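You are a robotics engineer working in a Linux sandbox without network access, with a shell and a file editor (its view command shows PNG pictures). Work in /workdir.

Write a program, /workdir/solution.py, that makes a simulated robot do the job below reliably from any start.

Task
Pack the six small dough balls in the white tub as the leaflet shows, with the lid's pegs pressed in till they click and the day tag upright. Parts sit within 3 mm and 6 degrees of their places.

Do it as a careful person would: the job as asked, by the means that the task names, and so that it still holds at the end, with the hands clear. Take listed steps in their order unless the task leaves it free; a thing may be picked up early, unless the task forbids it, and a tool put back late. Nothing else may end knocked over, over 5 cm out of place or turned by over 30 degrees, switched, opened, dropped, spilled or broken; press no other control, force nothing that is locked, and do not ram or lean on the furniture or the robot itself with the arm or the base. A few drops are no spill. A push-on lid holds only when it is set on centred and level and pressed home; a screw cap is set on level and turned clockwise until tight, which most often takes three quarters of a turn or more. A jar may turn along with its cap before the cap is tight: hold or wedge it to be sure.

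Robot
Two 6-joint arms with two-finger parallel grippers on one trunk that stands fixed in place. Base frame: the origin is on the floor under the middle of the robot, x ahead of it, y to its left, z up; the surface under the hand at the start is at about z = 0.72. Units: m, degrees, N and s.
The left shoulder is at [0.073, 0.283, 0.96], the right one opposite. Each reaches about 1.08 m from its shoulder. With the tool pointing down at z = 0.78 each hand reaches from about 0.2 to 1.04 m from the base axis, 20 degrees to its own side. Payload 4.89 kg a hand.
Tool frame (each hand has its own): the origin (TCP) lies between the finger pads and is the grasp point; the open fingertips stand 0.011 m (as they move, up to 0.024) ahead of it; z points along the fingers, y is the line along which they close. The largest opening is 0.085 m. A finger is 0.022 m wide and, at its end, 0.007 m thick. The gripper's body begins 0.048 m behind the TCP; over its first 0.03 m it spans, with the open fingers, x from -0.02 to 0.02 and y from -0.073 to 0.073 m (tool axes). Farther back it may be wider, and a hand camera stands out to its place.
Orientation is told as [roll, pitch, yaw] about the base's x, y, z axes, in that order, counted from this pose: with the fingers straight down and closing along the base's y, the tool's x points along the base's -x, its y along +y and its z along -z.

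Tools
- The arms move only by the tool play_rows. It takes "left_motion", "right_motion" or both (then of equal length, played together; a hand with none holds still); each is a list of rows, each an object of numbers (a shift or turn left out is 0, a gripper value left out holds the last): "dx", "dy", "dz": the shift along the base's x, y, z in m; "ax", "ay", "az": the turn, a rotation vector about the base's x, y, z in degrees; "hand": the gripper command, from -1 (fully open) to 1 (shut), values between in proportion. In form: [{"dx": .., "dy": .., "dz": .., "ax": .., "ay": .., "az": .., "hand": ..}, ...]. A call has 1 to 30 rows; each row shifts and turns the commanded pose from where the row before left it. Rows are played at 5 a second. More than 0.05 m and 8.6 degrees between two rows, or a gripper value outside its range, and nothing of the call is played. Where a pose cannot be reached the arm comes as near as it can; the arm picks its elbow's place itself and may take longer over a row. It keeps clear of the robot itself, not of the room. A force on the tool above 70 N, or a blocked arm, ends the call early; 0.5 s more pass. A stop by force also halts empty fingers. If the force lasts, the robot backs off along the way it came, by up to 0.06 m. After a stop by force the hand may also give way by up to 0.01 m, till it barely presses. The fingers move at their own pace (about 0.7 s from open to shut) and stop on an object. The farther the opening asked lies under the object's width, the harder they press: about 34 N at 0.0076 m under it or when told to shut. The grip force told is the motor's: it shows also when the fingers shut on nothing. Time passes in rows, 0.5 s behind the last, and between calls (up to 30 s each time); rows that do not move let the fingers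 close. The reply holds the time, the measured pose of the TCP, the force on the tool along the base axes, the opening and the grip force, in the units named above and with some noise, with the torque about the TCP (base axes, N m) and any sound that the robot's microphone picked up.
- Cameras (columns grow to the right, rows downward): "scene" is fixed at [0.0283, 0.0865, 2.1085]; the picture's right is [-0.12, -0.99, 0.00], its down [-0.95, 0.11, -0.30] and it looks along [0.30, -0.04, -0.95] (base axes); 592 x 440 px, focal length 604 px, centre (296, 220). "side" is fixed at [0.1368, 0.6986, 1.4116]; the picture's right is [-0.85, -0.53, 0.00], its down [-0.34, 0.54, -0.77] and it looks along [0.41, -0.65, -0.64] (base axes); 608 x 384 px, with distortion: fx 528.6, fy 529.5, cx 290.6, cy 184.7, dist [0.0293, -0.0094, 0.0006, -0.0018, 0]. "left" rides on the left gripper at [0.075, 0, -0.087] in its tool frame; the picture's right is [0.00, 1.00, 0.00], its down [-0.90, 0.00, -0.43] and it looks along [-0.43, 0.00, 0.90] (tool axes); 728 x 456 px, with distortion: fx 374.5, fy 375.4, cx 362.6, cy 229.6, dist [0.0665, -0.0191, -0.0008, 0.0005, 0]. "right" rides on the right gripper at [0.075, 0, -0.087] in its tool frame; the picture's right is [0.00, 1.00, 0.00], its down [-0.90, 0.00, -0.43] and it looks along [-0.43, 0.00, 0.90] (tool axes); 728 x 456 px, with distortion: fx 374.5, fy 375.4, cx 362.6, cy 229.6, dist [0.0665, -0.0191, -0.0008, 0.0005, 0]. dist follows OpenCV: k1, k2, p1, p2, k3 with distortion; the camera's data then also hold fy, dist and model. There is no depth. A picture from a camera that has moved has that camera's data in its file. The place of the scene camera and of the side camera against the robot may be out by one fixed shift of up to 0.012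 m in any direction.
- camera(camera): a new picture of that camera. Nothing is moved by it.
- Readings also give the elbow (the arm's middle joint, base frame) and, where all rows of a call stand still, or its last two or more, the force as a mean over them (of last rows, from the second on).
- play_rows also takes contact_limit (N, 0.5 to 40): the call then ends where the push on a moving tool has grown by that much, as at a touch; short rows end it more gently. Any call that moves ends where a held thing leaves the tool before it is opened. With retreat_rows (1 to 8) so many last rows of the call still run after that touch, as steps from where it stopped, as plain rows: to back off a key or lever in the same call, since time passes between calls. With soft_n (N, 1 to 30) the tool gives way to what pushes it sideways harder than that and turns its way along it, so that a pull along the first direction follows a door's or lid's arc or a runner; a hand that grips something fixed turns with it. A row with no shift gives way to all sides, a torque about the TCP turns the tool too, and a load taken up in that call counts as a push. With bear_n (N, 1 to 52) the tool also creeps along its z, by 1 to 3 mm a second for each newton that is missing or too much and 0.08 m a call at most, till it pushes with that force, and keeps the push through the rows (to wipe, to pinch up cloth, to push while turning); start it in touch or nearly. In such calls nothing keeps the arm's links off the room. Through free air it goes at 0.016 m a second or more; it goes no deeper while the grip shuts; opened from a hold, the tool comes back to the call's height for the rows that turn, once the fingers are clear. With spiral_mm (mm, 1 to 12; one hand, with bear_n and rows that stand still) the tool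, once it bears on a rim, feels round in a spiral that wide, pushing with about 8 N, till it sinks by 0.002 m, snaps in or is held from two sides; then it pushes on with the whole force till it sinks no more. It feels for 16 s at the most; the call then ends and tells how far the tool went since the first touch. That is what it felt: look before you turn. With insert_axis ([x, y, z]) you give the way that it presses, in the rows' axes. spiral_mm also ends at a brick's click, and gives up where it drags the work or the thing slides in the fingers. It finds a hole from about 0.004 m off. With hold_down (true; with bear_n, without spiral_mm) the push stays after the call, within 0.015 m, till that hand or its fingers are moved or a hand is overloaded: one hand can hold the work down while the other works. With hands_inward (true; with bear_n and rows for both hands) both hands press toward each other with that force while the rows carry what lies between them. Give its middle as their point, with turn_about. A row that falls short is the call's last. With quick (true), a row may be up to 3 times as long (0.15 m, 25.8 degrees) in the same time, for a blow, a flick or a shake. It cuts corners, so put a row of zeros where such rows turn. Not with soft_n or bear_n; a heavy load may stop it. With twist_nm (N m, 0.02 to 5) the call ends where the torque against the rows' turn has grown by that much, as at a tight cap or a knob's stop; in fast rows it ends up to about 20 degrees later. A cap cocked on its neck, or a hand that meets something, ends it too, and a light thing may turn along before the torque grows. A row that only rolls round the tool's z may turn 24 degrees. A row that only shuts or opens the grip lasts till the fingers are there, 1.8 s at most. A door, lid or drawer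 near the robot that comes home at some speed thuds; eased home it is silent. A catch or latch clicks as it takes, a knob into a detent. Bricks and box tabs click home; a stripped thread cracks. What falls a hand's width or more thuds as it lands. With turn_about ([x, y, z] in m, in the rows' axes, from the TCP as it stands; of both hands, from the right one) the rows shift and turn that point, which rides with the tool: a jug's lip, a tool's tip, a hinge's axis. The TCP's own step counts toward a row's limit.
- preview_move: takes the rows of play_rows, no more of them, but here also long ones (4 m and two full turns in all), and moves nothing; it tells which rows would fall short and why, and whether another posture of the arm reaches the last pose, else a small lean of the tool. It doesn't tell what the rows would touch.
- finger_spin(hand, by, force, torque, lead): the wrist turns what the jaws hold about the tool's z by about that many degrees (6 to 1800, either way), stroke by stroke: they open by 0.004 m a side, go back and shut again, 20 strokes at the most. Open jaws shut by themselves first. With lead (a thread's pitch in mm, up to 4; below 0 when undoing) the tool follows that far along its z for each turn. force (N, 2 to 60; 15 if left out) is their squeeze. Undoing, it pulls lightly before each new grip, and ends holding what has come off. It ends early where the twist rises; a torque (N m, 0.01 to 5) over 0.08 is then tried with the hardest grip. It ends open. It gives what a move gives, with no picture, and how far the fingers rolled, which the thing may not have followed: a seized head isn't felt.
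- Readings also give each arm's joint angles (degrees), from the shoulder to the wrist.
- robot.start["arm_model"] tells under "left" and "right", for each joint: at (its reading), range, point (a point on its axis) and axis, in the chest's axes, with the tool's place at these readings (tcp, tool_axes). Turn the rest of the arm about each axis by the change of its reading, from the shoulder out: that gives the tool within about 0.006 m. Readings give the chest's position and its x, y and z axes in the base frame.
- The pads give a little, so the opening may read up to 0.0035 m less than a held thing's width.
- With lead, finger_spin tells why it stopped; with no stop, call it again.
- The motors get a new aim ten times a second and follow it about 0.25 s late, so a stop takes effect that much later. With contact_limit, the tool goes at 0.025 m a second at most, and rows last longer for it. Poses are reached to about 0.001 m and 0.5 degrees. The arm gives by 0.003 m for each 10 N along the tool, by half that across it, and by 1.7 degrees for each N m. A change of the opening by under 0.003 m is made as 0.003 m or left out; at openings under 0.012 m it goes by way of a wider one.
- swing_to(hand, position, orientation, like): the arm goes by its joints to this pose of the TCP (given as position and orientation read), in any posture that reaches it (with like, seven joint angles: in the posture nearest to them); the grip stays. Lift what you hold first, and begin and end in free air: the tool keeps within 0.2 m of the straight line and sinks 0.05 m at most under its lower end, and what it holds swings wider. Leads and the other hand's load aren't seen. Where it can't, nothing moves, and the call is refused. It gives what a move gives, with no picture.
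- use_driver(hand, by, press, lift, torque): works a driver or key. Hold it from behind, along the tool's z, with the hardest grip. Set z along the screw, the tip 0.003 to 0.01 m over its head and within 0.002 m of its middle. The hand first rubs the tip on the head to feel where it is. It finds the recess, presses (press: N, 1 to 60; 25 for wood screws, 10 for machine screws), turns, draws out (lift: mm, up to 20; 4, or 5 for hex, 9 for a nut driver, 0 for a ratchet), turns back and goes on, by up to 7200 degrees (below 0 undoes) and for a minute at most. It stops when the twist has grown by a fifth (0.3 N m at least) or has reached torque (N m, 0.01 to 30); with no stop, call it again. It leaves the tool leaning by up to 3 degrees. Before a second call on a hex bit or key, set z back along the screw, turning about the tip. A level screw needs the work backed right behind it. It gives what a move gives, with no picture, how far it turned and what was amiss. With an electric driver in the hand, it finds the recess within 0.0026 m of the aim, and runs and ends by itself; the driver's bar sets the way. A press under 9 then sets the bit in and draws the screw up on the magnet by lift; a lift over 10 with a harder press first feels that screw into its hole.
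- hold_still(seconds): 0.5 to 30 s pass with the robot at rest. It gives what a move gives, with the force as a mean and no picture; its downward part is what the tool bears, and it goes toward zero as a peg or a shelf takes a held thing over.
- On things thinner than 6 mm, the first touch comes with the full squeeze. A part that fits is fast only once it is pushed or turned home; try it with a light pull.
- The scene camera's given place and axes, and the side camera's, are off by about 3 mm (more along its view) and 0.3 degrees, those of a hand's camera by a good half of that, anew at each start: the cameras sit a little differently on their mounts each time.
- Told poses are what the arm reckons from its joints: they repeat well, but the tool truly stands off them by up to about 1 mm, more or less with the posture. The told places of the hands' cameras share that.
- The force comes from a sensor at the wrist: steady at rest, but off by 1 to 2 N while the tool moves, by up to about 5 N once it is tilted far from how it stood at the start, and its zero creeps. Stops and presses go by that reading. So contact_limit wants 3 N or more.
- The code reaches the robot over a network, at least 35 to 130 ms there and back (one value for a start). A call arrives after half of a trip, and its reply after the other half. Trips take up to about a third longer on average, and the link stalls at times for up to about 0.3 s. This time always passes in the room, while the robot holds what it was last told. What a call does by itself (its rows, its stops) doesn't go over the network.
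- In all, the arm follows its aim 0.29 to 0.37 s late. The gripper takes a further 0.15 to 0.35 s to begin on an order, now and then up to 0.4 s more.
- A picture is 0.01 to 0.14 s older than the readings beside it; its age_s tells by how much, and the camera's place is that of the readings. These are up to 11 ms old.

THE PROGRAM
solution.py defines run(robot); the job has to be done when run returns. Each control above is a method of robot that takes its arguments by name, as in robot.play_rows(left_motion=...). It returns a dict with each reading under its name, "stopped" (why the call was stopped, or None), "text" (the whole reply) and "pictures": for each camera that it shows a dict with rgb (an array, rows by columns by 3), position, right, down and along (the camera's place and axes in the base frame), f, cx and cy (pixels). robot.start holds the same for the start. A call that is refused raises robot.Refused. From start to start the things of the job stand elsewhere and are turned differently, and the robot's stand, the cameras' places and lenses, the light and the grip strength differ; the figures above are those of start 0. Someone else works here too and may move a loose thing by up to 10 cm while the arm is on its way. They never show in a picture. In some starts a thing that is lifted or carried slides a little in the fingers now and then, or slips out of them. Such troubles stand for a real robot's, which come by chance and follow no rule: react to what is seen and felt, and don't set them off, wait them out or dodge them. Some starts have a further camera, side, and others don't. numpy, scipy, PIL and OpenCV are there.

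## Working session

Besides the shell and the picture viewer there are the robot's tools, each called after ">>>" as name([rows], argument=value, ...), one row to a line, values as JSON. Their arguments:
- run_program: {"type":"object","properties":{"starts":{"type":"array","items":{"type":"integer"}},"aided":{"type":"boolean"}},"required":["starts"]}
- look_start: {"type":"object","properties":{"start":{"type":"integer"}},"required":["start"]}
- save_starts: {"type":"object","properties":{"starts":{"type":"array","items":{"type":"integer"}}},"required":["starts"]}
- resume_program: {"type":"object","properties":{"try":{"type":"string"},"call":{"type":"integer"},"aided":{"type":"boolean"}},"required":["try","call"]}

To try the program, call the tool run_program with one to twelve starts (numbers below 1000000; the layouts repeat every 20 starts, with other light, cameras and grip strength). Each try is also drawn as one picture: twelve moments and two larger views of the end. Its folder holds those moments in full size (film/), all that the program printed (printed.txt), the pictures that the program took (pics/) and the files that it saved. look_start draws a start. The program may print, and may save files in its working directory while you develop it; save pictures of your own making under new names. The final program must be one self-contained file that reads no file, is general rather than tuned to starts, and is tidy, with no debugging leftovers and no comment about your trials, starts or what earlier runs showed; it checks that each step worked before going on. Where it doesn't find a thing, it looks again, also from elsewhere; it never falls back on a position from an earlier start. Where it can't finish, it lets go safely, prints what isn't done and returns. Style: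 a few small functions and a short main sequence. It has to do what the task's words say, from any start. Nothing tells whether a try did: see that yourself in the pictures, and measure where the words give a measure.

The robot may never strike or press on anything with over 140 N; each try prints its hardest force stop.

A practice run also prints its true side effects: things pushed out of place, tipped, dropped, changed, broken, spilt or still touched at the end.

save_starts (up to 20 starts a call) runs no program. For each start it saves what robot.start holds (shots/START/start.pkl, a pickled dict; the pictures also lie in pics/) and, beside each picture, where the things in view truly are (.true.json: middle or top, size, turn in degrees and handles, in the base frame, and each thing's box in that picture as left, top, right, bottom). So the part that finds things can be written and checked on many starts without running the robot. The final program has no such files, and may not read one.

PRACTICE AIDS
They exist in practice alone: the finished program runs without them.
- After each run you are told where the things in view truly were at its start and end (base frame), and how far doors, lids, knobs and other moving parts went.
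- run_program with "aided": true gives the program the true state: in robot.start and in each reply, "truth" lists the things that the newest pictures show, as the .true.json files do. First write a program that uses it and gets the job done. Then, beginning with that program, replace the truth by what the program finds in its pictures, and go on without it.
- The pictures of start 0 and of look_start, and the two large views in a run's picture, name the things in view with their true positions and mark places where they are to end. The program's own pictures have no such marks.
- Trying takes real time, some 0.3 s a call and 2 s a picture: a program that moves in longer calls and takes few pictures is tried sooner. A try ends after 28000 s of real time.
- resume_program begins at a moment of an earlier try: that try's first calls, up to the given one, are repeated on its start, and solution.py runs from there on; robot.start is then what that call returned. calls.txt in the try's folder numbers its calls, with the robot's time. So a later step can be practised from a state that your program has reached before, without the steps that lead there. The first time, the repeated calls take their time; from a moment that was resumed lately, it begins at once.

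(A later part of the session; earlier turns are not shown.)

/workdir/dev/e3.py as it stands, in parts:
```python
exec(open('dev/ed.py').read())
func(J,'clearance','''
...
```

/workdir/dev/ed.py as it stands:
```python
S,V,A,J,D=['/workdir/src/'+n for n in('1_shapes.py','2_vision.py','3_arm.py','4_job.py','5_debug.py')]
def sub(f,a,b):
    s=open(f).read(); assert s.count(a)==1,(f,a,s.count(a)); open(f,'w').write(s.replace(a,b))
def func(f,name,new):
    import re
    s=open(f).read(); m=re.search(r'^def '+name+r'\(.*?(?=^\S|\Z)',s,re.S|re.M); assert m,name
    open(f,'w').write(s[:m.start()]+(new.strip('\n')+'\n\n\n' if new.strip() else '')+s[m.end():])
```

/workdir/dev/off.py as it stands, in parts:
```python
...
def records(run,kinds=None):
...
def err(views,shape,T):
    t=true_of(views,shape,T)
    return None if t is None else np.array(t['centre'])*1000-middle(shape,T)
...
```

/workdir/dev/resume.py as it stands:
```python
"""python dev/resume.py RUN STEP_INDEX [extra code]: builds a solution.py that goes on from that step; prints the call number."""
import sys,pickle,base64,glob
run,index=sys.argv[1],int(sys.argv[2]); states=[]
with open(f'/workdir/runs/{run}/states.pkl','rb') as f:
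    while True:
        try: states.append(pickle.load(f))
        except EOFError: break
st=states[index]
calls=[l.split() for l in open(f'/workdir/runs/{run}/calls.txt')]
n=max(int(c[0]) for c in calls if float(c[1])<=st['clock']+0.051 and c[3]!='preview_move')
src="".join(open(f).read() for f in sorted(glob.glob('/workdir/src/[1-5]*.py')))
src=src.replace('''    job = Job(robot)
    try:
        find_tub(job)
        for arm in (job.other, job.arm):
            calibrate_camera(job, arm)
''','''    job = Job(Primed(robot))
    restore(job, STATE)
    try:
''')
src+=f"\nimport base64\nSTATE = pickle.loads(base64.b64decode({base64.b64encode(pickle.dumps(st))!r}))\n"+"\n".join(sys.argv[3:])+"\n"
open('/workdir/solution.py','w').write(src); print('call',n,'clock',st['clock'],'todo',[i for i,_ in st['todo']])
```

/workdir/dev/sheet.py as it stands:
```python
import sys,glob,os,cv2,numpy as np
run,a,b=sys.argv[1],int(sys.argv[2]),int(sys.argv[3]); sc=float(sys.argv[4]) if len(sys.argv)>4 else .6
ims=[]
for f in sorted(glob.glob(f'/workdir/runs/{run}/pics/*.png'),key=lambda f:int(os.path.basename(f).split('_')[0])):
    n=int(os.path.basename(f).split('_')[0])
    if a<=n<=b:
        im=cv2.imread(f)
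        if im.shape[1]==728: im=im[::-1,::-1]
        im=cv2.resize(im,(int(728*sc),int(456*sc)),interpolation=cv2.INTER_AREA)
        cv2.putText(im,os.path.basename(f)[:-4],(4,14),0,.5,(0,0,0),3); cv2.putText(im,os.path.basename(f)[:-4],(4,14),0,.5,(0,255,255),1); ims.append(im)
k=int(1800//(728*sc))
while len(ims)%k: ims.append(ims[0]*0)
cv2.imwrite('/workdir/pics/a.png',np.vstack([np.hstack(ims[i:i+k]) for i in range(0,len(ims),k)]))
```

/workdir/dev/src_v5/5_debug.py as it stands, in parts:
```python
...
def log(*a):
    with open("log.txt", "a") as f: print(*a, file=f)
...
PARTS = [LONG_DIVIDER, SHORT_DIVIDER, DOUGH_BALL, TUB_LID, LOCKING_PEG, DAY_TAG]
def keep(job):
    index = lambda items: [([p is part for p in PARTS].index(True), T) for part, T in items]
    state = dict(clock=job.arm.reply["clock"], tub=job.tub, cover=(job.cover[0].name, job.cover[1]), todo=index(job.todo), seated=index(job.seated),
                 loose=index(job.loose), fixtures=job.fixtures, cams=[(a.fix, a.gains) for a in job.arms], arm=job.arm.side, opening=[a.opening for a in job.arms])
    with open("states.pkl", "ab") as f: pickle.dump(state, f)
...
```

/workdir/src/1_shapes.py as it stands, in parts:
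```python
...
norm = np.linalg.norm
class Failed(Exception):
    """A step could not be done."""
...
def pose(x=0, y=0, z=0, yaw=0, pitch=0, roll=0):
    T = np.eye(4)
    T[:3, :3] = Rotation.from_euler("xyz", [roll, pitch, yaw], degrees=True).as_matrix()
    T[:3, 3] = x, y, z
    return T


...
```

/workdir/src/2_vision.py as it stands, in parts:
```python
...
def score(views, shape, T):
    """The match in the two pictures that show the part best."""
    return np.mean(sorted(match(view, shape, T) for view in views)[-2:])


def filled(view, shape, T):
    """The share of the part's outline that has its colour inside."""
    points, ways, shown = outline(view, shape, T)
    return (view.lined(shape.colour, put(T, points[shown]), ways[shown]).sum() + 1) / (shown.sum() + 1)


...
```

View /workdir/pics/a.png

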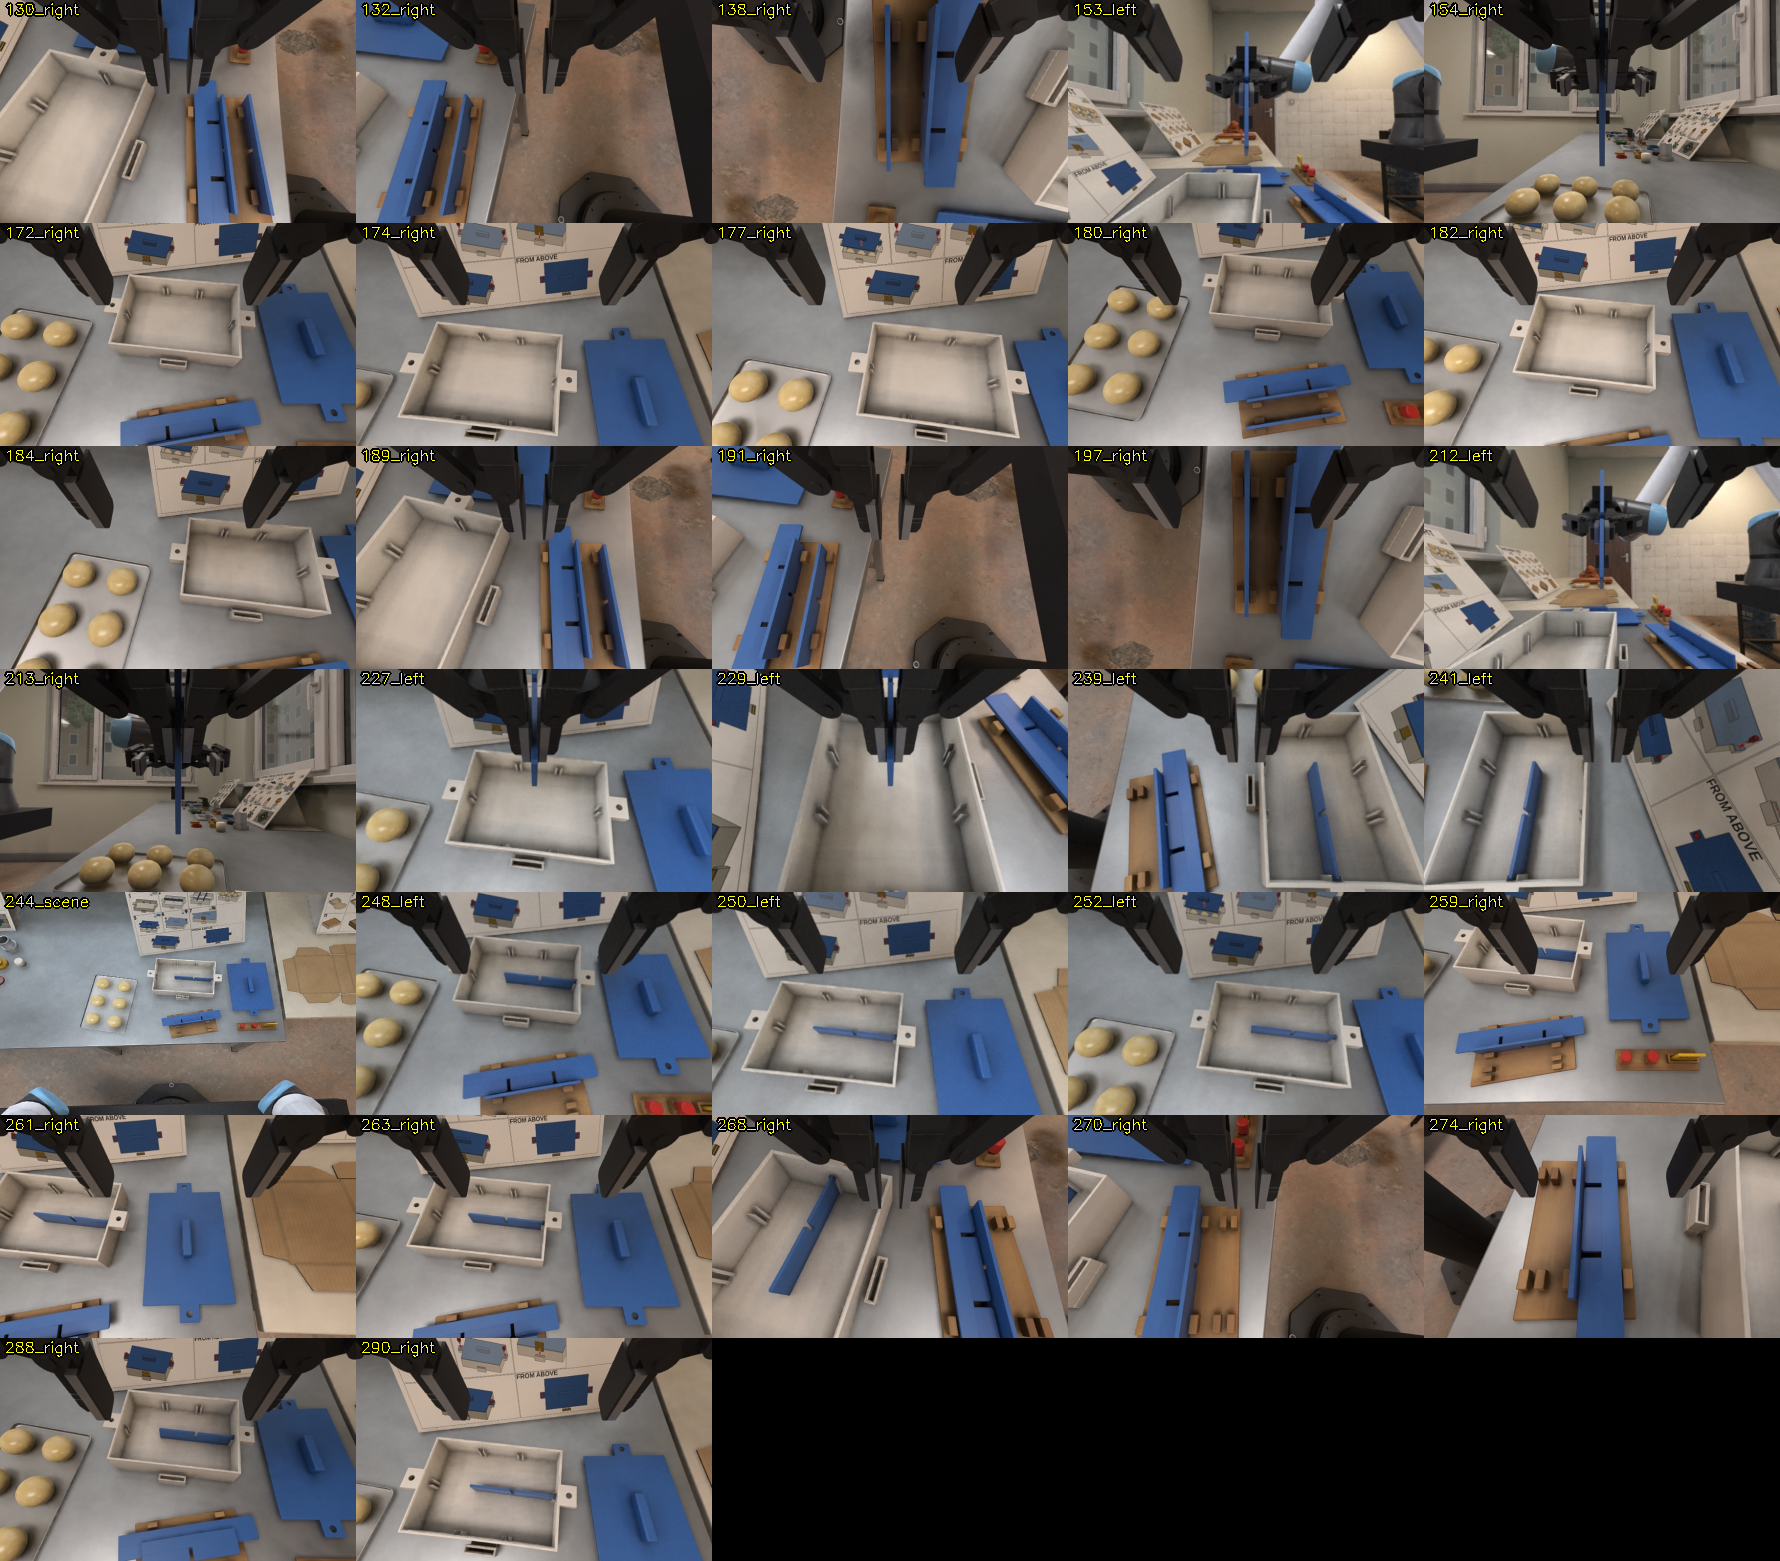

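```bash
cd /workdir; cp -r src dev/src_v6; python - <<'E'
exec(open('dev/ed.py').read())
sub(D,'''def keep(job):
''','''STOP = [-1]
def keep(job):
    if len(job.todo) <= STOP[0]: raise Failed("practice ends here")
''')
E
python dev/resume.py 028_start101 0 'STOP[0]=12'; python dev/sheet.py 027_start100 0 2000 .2 >/dev/null; grep -n "camera" runs/027_start100/calls.txt | wc -l
```

```text
call 37 clock 67.2 todo [0, 1, 1, 2, 2, 2, 2, 2, 2, 3, 4, 4, 5]
140
```

>>> resume_program(try="runs/027_start101", call=78, aided=true)

```text
start 101: the program ran to its end; ended at 1281 s after 555 calls; force stops 0; side effects: none; picture: runs/029_start101/film.png
truly, at the start (base frame, m): white dough tub middle [0.668, -0.076, 0.746], turned -96.0 degrees; long divider middle [0.512, -0.093, 0.743], turned -81.0 degrees; short divider middle [0.476, -0.098, 0.743], turned -81.0 degrees; short divider middle [0.44, -0.104, 0.743], turned -81.0 degrees; small dough ball middle [0.504, 0.255, 0.741], turned 79.0 degrees; small dough ball middle [0.489, 0.176, 0.741], turned 129.0 degrees; small dough ball middle [0.583, 0.24, 0.741], turned 179.0 degrees; small dough ball middle [0.568, 0.162, 0.741], turned -131.0 degrees; small dough ball middle [0.661, 0.225, 0.741], turned -81.0 degrees; small dough ball middle [0.646, 0.147, 0.741], turned -31.0 degrees; blue tub lid middle [0.638, -0.32, 0.736], turned 1.0 degrees; yellow day tag middle [0.456, -0.37, 0.748], turned -89.0 degrees; red locking peg middle [0.455, -0.273, 0.741], turned 91.0 degrees; red locking peg middle [0.456, -0.316, 0.741], turned 91.0 degrees; peg holder middle [0.456, -0.328, 0.729], turned -89.0 degrees; oiled steel tray middle [0.575, 0.201, 0.724], turned -101.0 degrees
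truly, at the end (base frame, m): white dough tub middle [0.668, -0.076, 0.746], turned -96.0 degrees; long divider middle [0.532, -0.093, 0.74], turned -82.0 degrees; short divider middle [0.512, -0.093, 0.743], turned -81.0 degrees; short divider middle [0.474, -0.07, 0.743], turned -81.0 degrees; small dough ball middle [0.504, 0.255, 0.741], turned 79.0 degrees; small dough ball middle [0.489, 0.176, 0.741], turned 129.0 degrees; small dough ball middle [0.583, 0.24, 0.741], turned 179.0 degrees; small dough ball middle [0.568, 0.162, 0.741], turned -131.0 degrees; small dough ball middle [0.661, 0.225, 0.741], turned -81.0 degrees; small dough ball middle [0.646, 0.147, 0.741], turned -31.0 degrees; blue tub lid middle [0.638, -0.32, 0.736], turned 1.0 degrees; yellow day tag middle [0.456, -0.37, 0.748], turned -89.0 degrees; red locking peg middle [0.455, -0.273, 0.741], turned 91.0 degrees; red locking peg middle [0.456, -0.316, 0.741], turned 91.0 degrees; brown takeaway box left lid wing middle [0.578, -0.582, 0.721], turned to 0.0 degrees (shut 90.0, open 0.0); brown takeaway box left back ear middle [0.567, -0.689, 0.721], turned to 0.0 degrees (shut 90.0, open 0.0)
truly, parts that move: brown takeaway box left lid wing turns from 90 (shut) to 0 (open) degrees: 0 at the start, 0 to 0 on the way, 0 at the end; brown takeaway box left back ear turns from 90 (shut) to 0 (open) degrees: 0 at the start, 0 to 0 on the way, 0 at the end; brown takeaway box lid flap turns from 90 (shut) to 0 (open) degrees: 0 at the start, 0 to 0 on the way, 0 at the end
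long divider: it is not between the fingers; looking again
long divider: it is not between the fingers; looking again
long divider: it is not between the fingers; looking again
long divider: it is not between the fingers; looking again
long divider: it is not between the fingers; looking again
long divider: it is not between the fingers; looking again
long divider: it is not between the fingers; looking again
long divider: it is not between the fingers; looking again
long divider: it is not between the fingers; looking again
long divider: it is not between the fingers; looking again
long divider: the other hand has missed it; looking again
long divider: the other hand has missed it; looking again
long divider: it is not between the fingers; looking again
long divider: it is not between the fingers; looking again
Stopped: the long divider doesn't get to its place. Not in place: long divider, short divider, short divider, dough ball, dough ball, dough ball, dough ball, dough ball, dough ball, lid, peg, peg, day tag
```

```bash
cd /workdir; grep -v "no reach\|weight\|force on the tool changed" runs/029_start101/log.txt | head -70 | cut -c1-230
```

```text
STEP long divider 136.5
  ranked long divider 0.38[423 -58 726 -81 0 0] 0.32[427 -84 726 -81 0 0] 0.26[622 -368 726 -178 0 0]
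 SURVEY long divider [423. -58.]
  ranked lid 0.95[640 -320 720 -179 0 0]
  ranked short divider 0.64[441 -103 726 -81 0 0] 0.30[438 -84 726 -81 0 0]
  ranked dough ball 0.88[491 177 724 0 0 0] 0.76[585 242 724 0 0 0] 0.68[506 257 724 0 0 0] 0.68[570 163 724 0 0 0] 0.65[665 227 724 0 0 0] 0.32[650 148 724 0 0 0] 0.25[438 -42 724 0 0 0]
  ranked peg 1.00[456 -272 725 0 0 0] 0.96[456 -315 725 0 0 0]
  ranked day tag 0.83[457 -370 725 -90 0 0]
  fallen:
  ranked long divider 0.63[514 -92 740 99 0 -90]
  fallen:
  ranked long divider 0.70[513 -92 740 99 0 -90]
  inspect long divider [513.3 -92.4 740.2 98.6 0 -90] FREE 0.7 | true-seen [-0.5 -0.1 -0.2] tilt 90
  options right 224 112[-20 18 17 180 0 90] 113[20 18 17 180 0 90]
  last look [0 -0.3 0 0.1 0 0] 0.93 1.0 | true-seen [-0.8 -0.1 -0.2] tilt 90
    felt [493.8 -75.4 756.9 98.9 -0.4 -0.1] [-0.  -0.3 -0.1] [-0.3  0.2  0. ]
  gripped 0 38.0 35.5 [-0.2  0.4 -0.1]
FAILED it is not between the fingers [493 -75 756 99 0 0] 194.8 | since grasp 0.0 s 0 mm
  ranked tub 0.93[677 -76 720 -96 0 0]
  tub [ 0.02  0.15 -0.01] 0.93
 SURVEY long divider [493. -75.]
  ranked lid 0.96[639 -320 720 -179 0 0]
  ranked long divider 0.30[450 -140 726 -81 0 0]
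  ranked short divider 0.65[444 -103 726 -81 0 0]
  ranked dough ball 0.93[490 177 724 0 0 0] 0.84[569 163 724 0 0 0] 0.78[506 256 724 0 0 0] 0.70[585 242 724 0 0 0] 0.65[664 227 724 0 0 0] 0.28[649 149 724 0 0 0]
  ranked peg 0.93[456 -315 725 0 0 0]
  ranked day tag 0.43[457 -369 725 -89 0 0]
  fallen:
  ranked long divider 0.68[517 -92 740 98 0 -90]
  fallen:
  ranked long divider 0.73[517 -92 740 99 0 -90]
  inspect long divider [517.1 -91.8 740.1 98.6 0 -90] FREE 0.73 | true-seen [-0.3 -0.7 -0.1] tilt 90
  options right 220 112[-20 18 17 180 0 90] 113[20 18 17 180 0 90]
  last look [0 0.1 0 0 0 0] 0.85 1.0 | true-seen [-0.3 -0.7 -0.1] tilt 90
    felt [497.1 -74.2 756.2 98.5 0.3 0] [-0.2  0.3 -0.7] [-0.4 -0.2  0.4]
  gripped 0 38.0 36.3 [-0.1  0.3  0.6]
FAILED it is not between the fingers [497 -74 756 98 0 0] 266.6 | since grasp 0.0 s 0 mm
  ranked tub 0.92[677 -76 720 -96 0 0]
  tub [-0.02 -0.14  0.01] 0.92
 SURVEY long divider [497. -74.]
  ranked lid 0.96[639 -320 720 1 0 0]
  ranked long divider 0.25[446 -67 726 -82 0 0]
  ranked short divider 0.50[451 -102 726 -82 0 0]
  ranked dough ball 0.94[569 162 724 0 0 0] 0.84[490 177 724 0 0 0] 0.68[585 242 724 0 0 0] 0.64[506 256 724 0 0 0] 0.48[665 226 724 0 0 0] 0.44[649 149 724 0 0 0]
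  ranked peg 0.97[456 -315 725 0 0 0]
  ranked day tag 0.50[456 -369 725 -89 0 0]
  fallen:
  ranked long divider 0.77[520 -92 740 98 0 -90]
  fallen:
  ranked long divider 0.55[519 -92 741 98 0 -90]
  inspect long divider [519.2 -91.8 740.7 98.3 0 -90] FREE 0.55 | true-seen [-0.4  0.2 -0.7] tilt 90
  options right 244 112[-20 18 17 180 0 90] 113[20 18 17 180 0 90]
  last look [0 0.2 0 0.1 0 0] 0.49 1.0 | true-seen [-0.2  0.2 -0.7] tilt 90
    felt [500.3 -74.4 757.1 98.5 0 0.3] [ 1.   0.1 -0.4] [-0.6 -0.1  0.1]
  gripped 0 38.0 35.5 [-0.8 -0.1  0.7]
FAILED it is not between the fingers [500 -74 757 98 0 0] 338.6 | since grasp 0.0 s 0 mm
  ranked tub 0.93[677 -76 720 -96 0 0]
  tub [0.02 0.19 0.01] 0.93
 SURVEY long divider [500. -74.]
  ranked lid 0.94[639 -320 720 -179 0 0]
  ranked long divider 0.34[456 -138 726 -81 0 0]
  ranked short divider 0.85[451 -101 726 -82 0 0] 0.27[454 -123 726 -82 0 0] 0.25[450 -93 726 -82 0 0] 0.25[449 -90 726 -82 0 0]
  ranked dough ball 0.91[490 177 724 0 0 0] 0.84[569 163 724 0 0 0] 0.66[664 227 724 0 0 0] 0.64[585 242 724 0 0 0] 0.62[505 256 724 0 0 0] 0.61[649 149 724 0 0 0]
  ranked peg 0.93[456 -315 725 0 0 0]
  ranked day tag 0.48[457 -370 725 -89 0 0]
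  fallen:
  ranked long divider 0.82[522 -92 740 -82 0 90]
  fallen:
  ranked long divider 0.53[521 -92 741 -82 0 90]
  inspect long divider [521 -91.9 740.6 -81.6 0 90] FREE 0.53 | true-seen [-0.2 -0.6 -0.6] tilt 90
```

```bash
cd /workdir; ls runs/027_start100/pics/*.png | xargs -n1 basename | sed 's/.png//' | tr '\n' ' '; python dev/sheet.py 027_start100 185 400 .41
```

```text
000_left 000_right 000_scene 000_side 006_scene 010_right 012_right 014_right 021_left 023_left 026_left 028_left 031_left 037_right 040_right 042_right 045_right 047_right 051_scene 055_right 057_right 059_right 065_right 067_right 073_right 075_right 088_right 098_right 101_right 104_right 106_right 112_right 114_right 126_right 137_right 139_right 142_right 144_right 150_right 152_right 164_right 174_right 176_right 180_scene 183_left 185_left 187_left 192_left 194_left 199_left 201_left 212_left 225_left 227_left 230_left 232_left 237_left 240_left 252_left 264_left 266_left 269_left 271_left 276_left 278_left 283_left 285_left 287_left 290_left 292_left 294_left 299_left 301_left 306_left 308_left 319_left 331_left 333_left 336_left 338_left 343_left 345_left 357_left 369_left 371_left 374_left 376_left 381_left 383_left 394_left 406_left 408_left 411_left 413_left 418_left 420_left 433_left 444_left 446_left 449_left 452_left 455_left 457_left 460_left 462_left 465_left 467_left 470_left 472_left 475_left 477_left 480_scene 484_right 486_right 488_right 492_right 494_right 499_right 501_right 521_right 523_right 526_scene 530_right 532_right 534_right 538_right 540_right 545_right 547_right 558_right 569_right 571_right 576_right 578_right 589_right 601_right 603_right 609_right 611_right 622_right 625_right 636_right 640_right 643_right 
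```

View /workdir/pics/a.png

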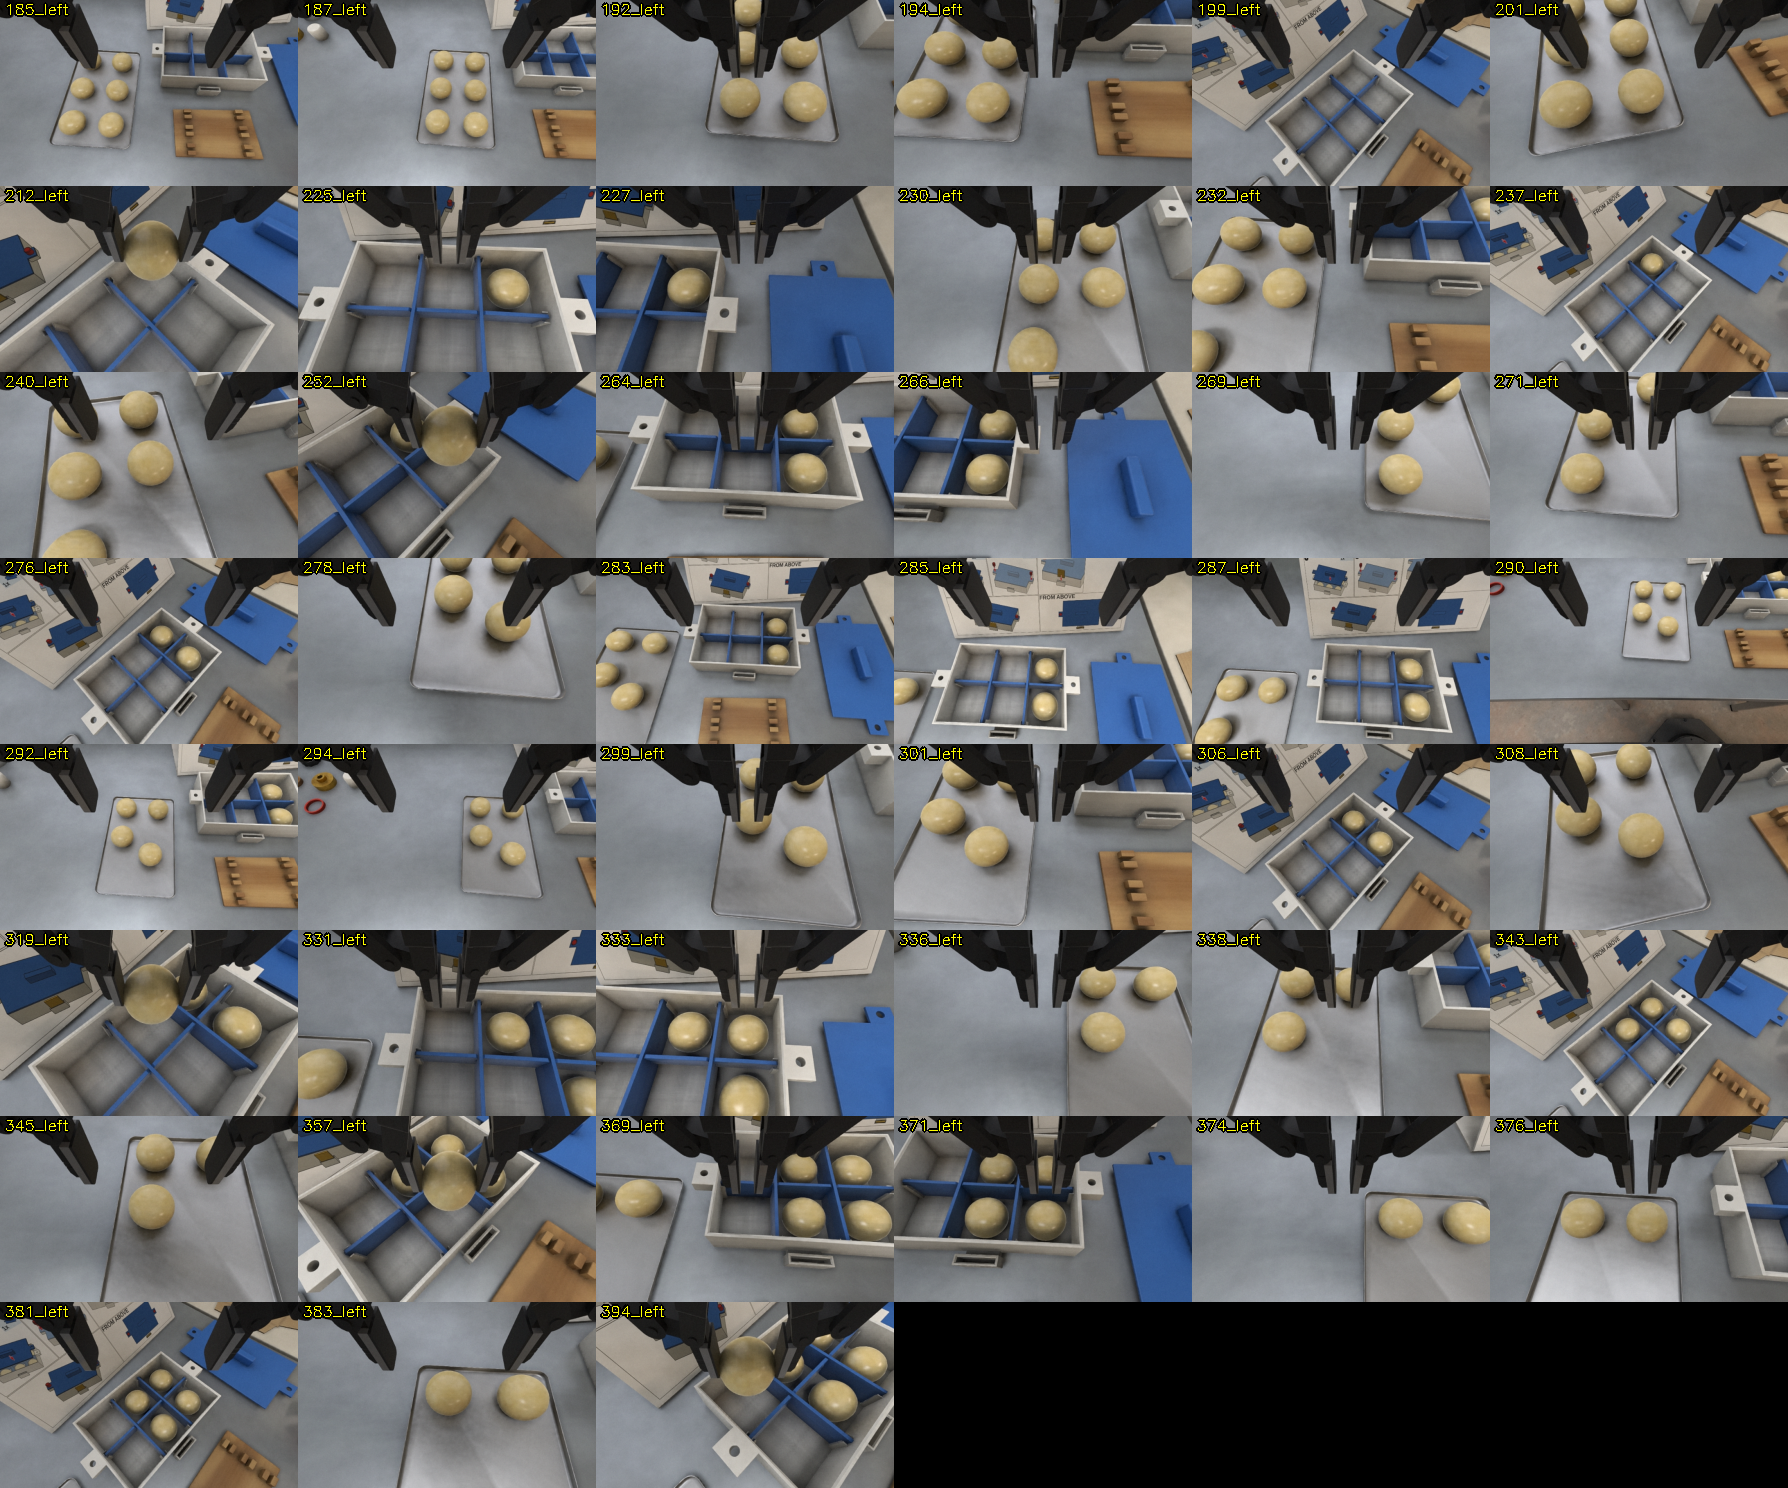

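```bash
cd /workdir; python - <<'E'
import glob,os
run='027_start100'
pics=[os.path.basename(f)[:-4] for f in sorted(glob.glob(f'runs/{run}/pics/*.png'))][4:]
it=iter(pics); out=[]; last=0
for l in open(f'runs/{run}/calls.txt'):
    n,t,_,k=l.split()[:4]
    out.append(f"\n{n}:{next(it)}" if k=='camera' else f"{k[0]}{float(t)-last:.1f}"); last=float(t)
s=' '.join(out).split('\n')
print('\n'.join(l for l in s if ':' in l and 199<=int(l.split(':')[1][:3])<=446 and len(l)>45))
E
python dev/sheet.py 027_start100 405 480 .41
```

```text
171:201_left p1.7 h1.1 p1.5 p3.8 p1.7 p1.6 h1.0 p1.8 p3.1 
181:212_left p1.1 h1.1 p1.4 p6.7 p1.3 p1.8 p1.9 p0.1 p3.0 p1.9 
206:240_left p1.8 h1.0 p1.6 p3.7 p2.8 p2.0 p1.5 h1.1 p1.7 p2.8 
217:252_left p1.1 h1.1 p1.3 p6.8 p1.4 p1.7 p2.0 p0.1 p2.9 p1.9 
270:308_left p2.0 h1.1 p1.5 p3.8 p1.7 p1.5 h1.1 p1.7 p2.8 
280:319_left p1.2 h1.1 p1.4 p6.8 p1.3 p1.8 p1.9 p0.1 p2.9 p1.9 
305:345_left p1.8 h1.0 p1.6 p3.7 p2.3 p1.3 p1.6 h1.1 p1.7 p2.7 
316:357_left p1.2 h1.0 p1.4 p6.7 p1.4 p1.7 p1.9 p0.2 p2.9 p1.9 
341:383_left p1.8 h1.1 p1.5 p3.8 p2.1 p1.5 h1.1 p1.7 p2.4 
351:394_left p1.2 h1.0 p1.4 p6.7 p1.3 p1.8 p1.9 p0.1 p3.0 p1.9 
376:420_left p2.0 h1.1 p1.5 p3.7 p2.8 p1.9 p2.1 p1.5 h1.1 p1.7 p2.0 
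388:433_left p1.2 h1.1 p1.3 p6.7 p1.4 p1.7 p2.0 p0.1 p2.9 p2.0 
```

```bash
cd /workdir; cat > solution.py <<'E'
def run(robot):
    show = lambda r: print(r["clock"], r["left_position"], r["left_force"], r["left_finger_gap"], r["left_grip_force"], r["stopped"])
    show(robot.start); print(robot.start["text"][:600])
    for _ in range(3): show(robot.hold_still(seconds=0.5))
    r = robot.camera(camera="left"); print([(t["centre"], t["tilt"]) for t in r["truth"] if "ball" in t["name"]])
    for o in (42, 39):
        show(robot.play_rows(left_motion=[{"hand": 1 - o / 42.65}, {}, {}]))
        for _ in range(2): show(robot.hold_still(seconds=0.5))
E
grep -h "gripped 4\|gripped 3" runs/02[58]*/log.txt | awk '{print $2,$3,$4}' | sort -k1,1n -k3,3n | awk '{printf "%s/%s/%s ",$1,$2,$3}'
```

```text
45/45.9/1.1 45/45.5/1.4 45/45.9/1.7 45/45.9/1.9 45/46.0/2.0 45/45.9/2.1 45/46.0/2.2 45/45.5/2.3 45/45.9/2.4 45/46.9/2.4 45/44.9/2.5 45/45.5/2.5 45/45.9/2.5 45/45.9/2.5 45/46.1/2.5 45/46.4/2.5 45/46.5/2.5 45/45.6/2.6 45/45.9/2.6 45/46.0/2.6 45/46.4/2.6 45/46.4/2.7 45/46.4/2.7 45/46.5/2.7 45/45.9/2.8 45/46.5/2.8 45/45.5/2.9 45/45.9/2.9 45/46.0/2.9 45/46.4/2.9 45/45.9/3.0 45/45.9/3.0 45/45.9/3.0 45/46.4/3.0 45/46.5/3.0 45/45.6/3.1 45/46.0/3.1 45/46.4/3.1 45/46.5/3.1 45/46.5/3.1 45/45.9/3.2 45/46.1/3.2 45/46.4/3.2 45/46.9/3.2 45/45.1/3.3 45/45.5/3.3 45/46.1/3.3 45/46.2/3.3 45/46.2/3.3 45/46.5/3.3 45/46.9/3.3 45/46.4/3.4 45/46.5/3.4 45/46.5/3.4 45/46.9/3.4 45/45.9/3.5 45/46.0/3.5 45/46.0/3.5 45/46.1/3.5 45/46.2/3.5 45/46.5/3.5 45/46.5/3.5 45/45.4/3.6 45/45.5/3.6 45/45.9/3.6 45/45.9/3.6 45/46.1/3.7 45/46.2/3.7 45/46.5/3.7 45/46.9/3.7 45/45.9/3.8 45/46.2/3.8 45/46.2/3.8 45/46.2/3.8 45/46.4/3.8 45/46.5/3.8 45/46.4/3.9 45/46.9/3.9 45/46.0/4.0 45/46.4/4.0 45/46.5/4.0 45/46.4/4.1 45/46.4/4.1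 45/45.9/4.2 45/46.4/4.2 45/45.9/4.3 45/46.2/4.4 45/45.7/4.6 45/46.1/4.7 45/47.1/5.3 45/45.6/5.7 45/47.1/5.8 45/47.1/6.0 45/47.1/6.2 45/47.1/6.6 45/46.7/7.0 
```

>>> resume_program(try="runs/027_start100", call=381, aided=true)

```text
start 100: the program ran to its end; ended at 613 s after 10 calls; force stops 0; side effects: db ball5 is still touched; picture: runs/030_start100/film.png
truly, at the start (base frame, m): white dough tub middle [0.534, -0.037, 0.746], turned -93.0 degrees; long divider middle [0.393, -0.035, 0.743], turned -91.0 degrees; short divider middle [0.357, -0.034, 0.743], turned -91.0 degrees; short divider middle [0.321, -0.034, 0.743], turned -91.0 degrees; small dough ball middle [0.374, 0.264, 0.741], turned 86.0 degrees; small dough ball middle [0.369, 0.184, 0.741], turned 136.0 degrees; small dough ball middle [0.454, 0.258, 0.741], turned -174.0 degrees; small dough ball middle [0.449, 0.178, 0.741], turned -124.0 degrees; small dough ball middle [0.534, 0.253, 0.741], turned -74.0 degrees; small dough ball middle [0.528, 0.173, 0.741], turned -24.0 degrees; blue tub lid middle [0.48, -0.286, 0.736], turned -2.0 degrees; yellow day tag middle [0.286, -0.299, 0.748], turned -86.0 degrees; red locking peg middle [0.279, -0.202, 0.741], turned 94.0 degrees; red locking peg middle [0.282, -0.245, 0.741], turned 94.0 degrees; oiled steel tray middle [0.451, 0.218, 0.724], turned -94.0 degrees; leaflet middle [0.783, -0.092, 0.841], turned -87.0 degrees
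truly, at the end (base frame, m): white dough tub middle [0.529, -0.038, 0.746], turned -93.0 degrees; long divider middle [0.538, -0.038, 0.741], turned -93.0 degrees; short divider middle [0.537, -0.074, 0.741], turned 177.0 degrees; short divider middle [0.54, -0.002, 0.741], turned 176.0 degrees; small dough ball middle [0.575, -0.041, 0.741], turned 54.0 degrees; small dough ball middle [0.571, -0.113, 0.741], turned 103.0 degrees; small dough ball middle [0.501, -0.036, 0.741], turned 139.0 degrees; small dough ball middle [0.498, -0.109, 0.741], turned -156.0 degrees; small dough ball middle [0.579, 0.031, 0.741], turned -122.0 degrees; small dough ball middle [0.529, 0.173, 0.741], turned -24.0 degrees; blue tub lid middle [0.48, -0.286, 0.736], turned -2.0 degrees; yellow day tag middle [0.286, -0.299, 0.748], turned -86.0 degrees; red locking peg middle [0.279, -0.202, 0.741], turned 94.0 degrees; red locking peg middle [0.282, -0.245, 0.741], turned 94.0 degrees; oiled steel tray middle [0.451, 0.218, 0.724], turned -94.0 degrees; divider rack middle [0.357, -0.034, 0.729], turned -91.0 degrees
truly, parts that move: brown takeaway box left back ear turns from 90 (shut) to 0 (open) degrees: 0 at the start, 0 to 0 on the way, 0 at the end; brown takeaway box left lid wing turns from 90 (shut) to 0 (open) degrees: 0 at the start, 0 to 0 on the way, 0 at the end; brown takeaway box lid flap turns from 90 (shut) to 0 (open) degrees: 0 at the start, 0 to 0 on the way, 0 at the end
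601.9 [0.5278, 0.1732, 0.7575] [0.9, 0.0, -0.3] 0.0473 0.9 None
clock: 601.9
left_position: [0.5278, 0.1732, 0.7575]
left_orientation: [-0.1, 0.4, -14.7]
left_force: [0.9, 0.0, -0.3]
left_mean force: [0.08, -0.37, 1.99]
left_moment: [0.04, 0.13, -0.02]
left_finger_gap: 0.0473
left_grip_force: 0.9
left_joint angles: [13.1, 28.8, 0.0, 119.0, 147.5, 89.9, -1.6]
left_elbow: [0.2579, 0.367, 1.3318]
right_position: [0.4303, -0.5998, 1.05]
right_orientation: [0.4, 0.0, -0.3]
right_force: [0.2, 0.4, 0.1]
right_mean force: [0.37, 0.29, 0.08]
right_moment: [-0.04, 0.01, 0.03]
right_finger_gap: 0.0121
right_grip_force: 0.1
right_joint angles: [-45.1, -12.7, 0.0, 114.
602.9 [0.5279, 0.1732, 0.7573] [0.5, -0.1, -0.5] 0.046 1.4 None
604.0 [0.5279, 0.1732, 0.7573] [0.8, 0.0, -0.5] 0.046 1.4 None
605.1 [0.5279, 0.1732, 0.7573] [0.6, -0.2, -0.3] 0.046 1.5 None
[([0.575, -0.041, 0.741], 0), ([0.571, -0.113, 0.741], 0), ([0.501, -0.036, 0.741], 0), ([0.498, -0.109, 0.741], 0), ([0.579, 0.031, 0.741], 0), ([0.529, 0.173, 0.741], 0)]
606.9 [0.5279, 0.1732, 0.7578] [0.6, 0.0, 1.6] 0.0425 5.1 None
607.9 [0.5279, 0.1732, 0.7578] [0.8, -0.2, 1.6] 0.0425 5.2 None
609.0 [0.5279, 0.1732, 0.7578] [0.6, -0.2, 1.5] 0.0425 5.1 None
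610.7 [0.5279, 0.1732, 0.758] [0.3, 0.1, 3.5] 0.0411 7.6 None
611.8 [0.5279, 0.1732, 0.758] [0.2, 0.2, 3.7] 0.0411 7.8 None
612.9 [0.5279, 0.1732, 0.758] [0.3, 0.0, 3.4] 0.0411 8.3 None
```

```bash
cd /workdir; for d in runs/02[0-9]_start*; do [ -f $d/log.txt ] && { l=$(grep -h "gripped 4\|gripped 3" $d/log.txt | awk '{printf "%s/%s/%s ",$2,$3,$4}' | sed 's/45\///g' | cut -c1-130); [ -n "$l" ] && echo "$(basename $d) $l"; }; done
```

```text
021_start0 46.5/3.5 46.0/1.7 46.0/2.1 45.5/2.7 46.5/2.5 46.5/3.5 
021_start1 46.0/4.0 46.0/3.3 46.7/3.1 46.5/3.6 45.2/3.1 46.0/4.1 
021_start10 47.2/3.3 46.8/2.8 46.8/4.3 46.8/3.1 46.4/4.8 46.4/4.3 
021_start13 45.2/2.0 45.9/1.2 45.9/1.5 45.9/1.5 45.9/1.7 45.9/4.1 45.5/2.8 
021_start2 46.4/3.8 46.4/4.4 46.4/3.4 46.4/4.2 46.8/3.5 46.4/2.4 
021_start4 45.9/3.6 45.9/3.4 45.9/3.5 45.6/4.0 46.5/2.9 45.1/3.1 
021_start6 46.0/3.9 46.4/1.2 45.6/2.2 46.7/3.4 46.4/3.8 46.0/2.3 45.6/2.9 46.0/3.7 
021_start9 43.5/6.2 43.5/4.7 46.1/3.0 46.1/1.3 46.1/3.1 44.4/6.0 43.5/4.6 
022_start15 46.4/3.0 42/44.1/5.5 46.4/3.7 46.8/5.9 45.6/1.8 46.0/4.8 46.4/4.0 46.4/4.2 46.0/2.2 
022_start16 44.7/5.3 44.3/4.3 46.4/2.9 45.6/3.6 46.4/3.2 46.4/2.2 45.6/2.8 
022_start17 45.1/3.2 
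022_start18 46.4/2.6 46.0/5.0 46.0/3.2 46.4/4.4 46.4/4.4 46.0/3.2 46.0/3.7 46.4/4.6 46.4/4.2 
022_start3 45.6/2.4 45.6/2.6 46.0/4.0 46.8/3.6 46.4/3.1 46.0/4.1 46.0/3.3 46.0/4.1 46.0/2.5 46.0/2.0 45.6/1.6 
024_start15 46.4/3.5 44.9/5.4 45.2/4.9 45.2/5.4 45.6/5.3 43/43.7/1.9 
024_start17 45.1/3.7 45.6/2.3 45.1/4.4 45.6/2.9 46.5/3.5 45.6/2.6 45.1/4.7 46.5/2.8 44.5/5.9 45.9/3.6 44.5/3.8 45.9/3.2 45.6/2.8 45.6/3.1 45.6
024_start18 46.4/4.3 46.4/4.5 45.6/3.8 44/45.2/3.9 46.8/3.5 46.0/4.5 42/42.8/6.0 44/45.6/3.9 45.6/1.3 46.0/4.1 
024_start3 46.4/3.3 46.4/3.4 
025_start41 46.4/2.9 46.4/3.0 46.4/2.7 46.4/3.4 46.4/3.1 46.0/2.2 
025_start42 46.4/4.2 46.1/3.7 46.1/4.7 46.4/4.1 45.7/4.6 45.4/3.6 
025_start44 45.9/2.4 46.2/3.3 46.2/3.3 45.9/1.7 46.2/3.7 46.2/4.4 
025_start45 45.9/2.9 45.9/2.6 45.9/3.0 45.9/3.0 45.9/2.1 45.9/1.9 
025_start46 45.9/3.2 46.9/3.9 46.9/2.4 46.9/3.4 46.2/3.8 45.9/3.5 
025_start47 46.2/3.8 46.2/3.5 46.2/3.8 45.9/3.0 45.9/2.8 45.9/4.3 
025_start48 46.5/3.8 46.5/3.4 46.9/3.3 46.9/3.2 46.9/3.7 46.5/2.7 46.5/3.7 
025_start49 46.5/3.3 45.9/4.2 45.9/3.8 45.6/2.6 46.5/3.4 46.5/3.1 
025_start50 45.6/5.7 46.0/2.0 46.0/2.6 47.1/6.2 46.7/7.0 47.1/6.6 47.1/5.3 47.1/5.8 47.1/6.0 46.4/3.2 46.0/2.9 46.4/2.5 46.4/2.6 46.0/3.5 
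025_start51 45.6/3.1 46.5/3.5 46.5/3.5 46.5/3.1 46.5/3.0 45.9/2.5 46.5/4.0 
025_start53 45.9/1.1 46.5/2.8 45.9/2.5 45.5/2.5 46.5/2.5 45.9/3.6 45.9/3.6 
025_start59 46.1/3.5 45.5/2.3 46.1/3.3 45.5/2.9 46.1/3.2 46.1/2.5 
028_start100 45.5/1.4 45.5/3.6 44.9/2.5 45.5/3.3 46.0/3.5 46.4/2.7 45.1/3.3 
028_start101 46.4/4.0 46.4/4.1 46.4/3.9 46.0/4.0 46.0/3.1 46.4/3.8 
```

```bash
cd /workdir; cat > dev/r2.py <<'E'
exec(open('/workdir/dev/off.py').read())
import re
runs=sorted(os.path.basename(d) for d in glob.glob('/workdir/runs/02[39]_*'))
out=[]
for run in runs:
    logs=[l for l in open(f'/workdir/runs/{run}/log.txt') if l.startswith('  inspect')]
    try:
      for (k,(views,shape,T)),l in zip(records(run,['inspect']),logs):
        if 'divider' not in shape.name: continue
        B=pose(*map(float,re.search(r'\[(.*?)\]',l).group(1).split())); e=err(views,shape,B)
        if e is None: continue
        out.append((run,shape.name,'FREE' in l,score(views,shape,B),[filled(v,shape,B) for v in views],norm(e)))
    except AssertionError as x: print(run,x)
lv=np.array([min(o[4]) for o in out if not o[2] and o[5]<3]); print('level true',len(lv),np.percentile(lv,[0,5,25,50]))
for o in sorted(out,key=lambda o:o[5]):
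    if o[2] or o[5]>=3: print(o[0][4:],o[1][:5],f'{o[3]:.2f}',np.round(o[4],2),f'{o[5]:.0f}',end=' | ')
E
python dev/r2.py
```

```text
level true 12 [0.93 0.95 0.98 1.  ]
start33 short 0.75 [0.82 1.  ] 0 | start33 short 0.66 [0.99 1.  ] 0 | start14 short 0.68 [1.   0.83] 0 | start101 long  0.61 [1. 1.] 0 | start33 short 0.68 [0.84 1.  ] 1 | start14 short 0.66 [1.   0.85] 1 | start101 long  0.65 [1. 1.] 1 | start14 short 0.66 [1.   0.81] 1 | start14 short 0.69 [1.   0.84] 1 | start14 short 0.68 [1.   0.86] 1 | start7 long  0.93 [0.99 1.  ] 1 | start14 short 0.68 [1.   0.86] 1 | start33 short 0.92 [1. 1.] 1 | start14 short 0.67 [1.   0.85] 1 | start101 long  0.56 [1. 1.] 1 | start7 long  0.94 [1. 1.] 1 | start14 short 0.67 [1.   0.85] 1 | start7 long  0.58 [1. 1.] 1 | start14 short 0.71 [1.   0.84] 1 | start14 short 0.70 [1.   0.86] 1 | start101 long  0.70 [1. 1.] 1 | start101 long  0.67 [1. 1.] 1 | start33 long  0.86 [1. 1.] 1 | start7 long  0.58 [1. 1.] 1 | start33 short 0.76 [0.83 1.  ] 1 | start14 short 0.77 [0.86 0.99] 1 | start101 long  0.69 [1. 1.] 1 | start7 long  0.94 [1. 1.] 1 | start7 long  0.71 [1. 1.] 1 | start7 long  0.86 [1. 1.] 1 | start101 long  0.55 [1. 1.] 1 | start33 short 0.89 [1. 1.] 1 | start12 long  0.79 [1. 1.] 1 | start7 long  0.71 [1. 1.] 1 | start101 long  0.54 [1. 1.] 1 | start7 long  0.60 [1. 1.] 1 | start7 long  0.64 [1. 1.] 1 | start14 short 0.66 [1.   0.87] 1 | start33 long  0.91 [1. 1.] 1 | start14 short 0.78 [1. 1.] 1 | start7 long  0.93 [1. 1.] 1 | start12 long  0.82 [1. 1.] 1 | start7 long  0.62 [1. 1.] 1 | start101 long  0.69 [1. 1.] 1 | start12 short 0.86 [1.   0.99] 1 | start7 long  0.64 [1. 1.] 1 | start33 short 0.91 [1. 1.] 1 | start101 long  0.71 [1. 1.] 1 | start101 long  0.53 [1. 1.] 1 | start14 long  0.86 [1. 1.] 1 | start33 short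 0.87 [1. 1.] 1 | start33 short 0.92 [1. 1.] 1 | start14 short 0.68 [1.   0.88] 1 | start101 long  0.69 [1. 1.] 1 | start33 short 0.54 [1. 1.] 1 | start101 long  0.55 [1. 1.] 1 | start33 short 0.91 [1. 1.] 1 | start12 short 0.95 [1. 1.] 2 | start12 short 0.88 [0.96 0.99] 2 | start33 short 0.92 [1.   0.99] 2 | start33 short 0.65 [1.   0.99] 2 | start7 long  0.25 [1. 1.] 2 | start12 short 0.95 [1.   0.99] 3 | start7 long  0.63 [1.   0.99] 10 | start7 long  0.24 [1.   0.97] 32 | start7 long  0.17 [0.81 0.81] 43 | start7 long  0.21 [0.79 0.81] 57 | start101 long  0.20 [0.71 0.72] 58 | start101 long  0.68 [0.74 0.74] 62 | start101 long  0.70 [0.76 0.75] 64 | start33 long  0.26 [0.86 0.96] 103 | start14 short 0.26 [1.  0.6] 187 | start14 short 0.24 [0.99 0.57] 187 | start33 long  0.12 [0.35 0.68] 288 | start12 short 0.11 [0.68 0.5 ] 334 | start33 long  0.10 [0.2  0.45] 346 | start33 long  0.01 [0.49 0.44] 353 | 
```

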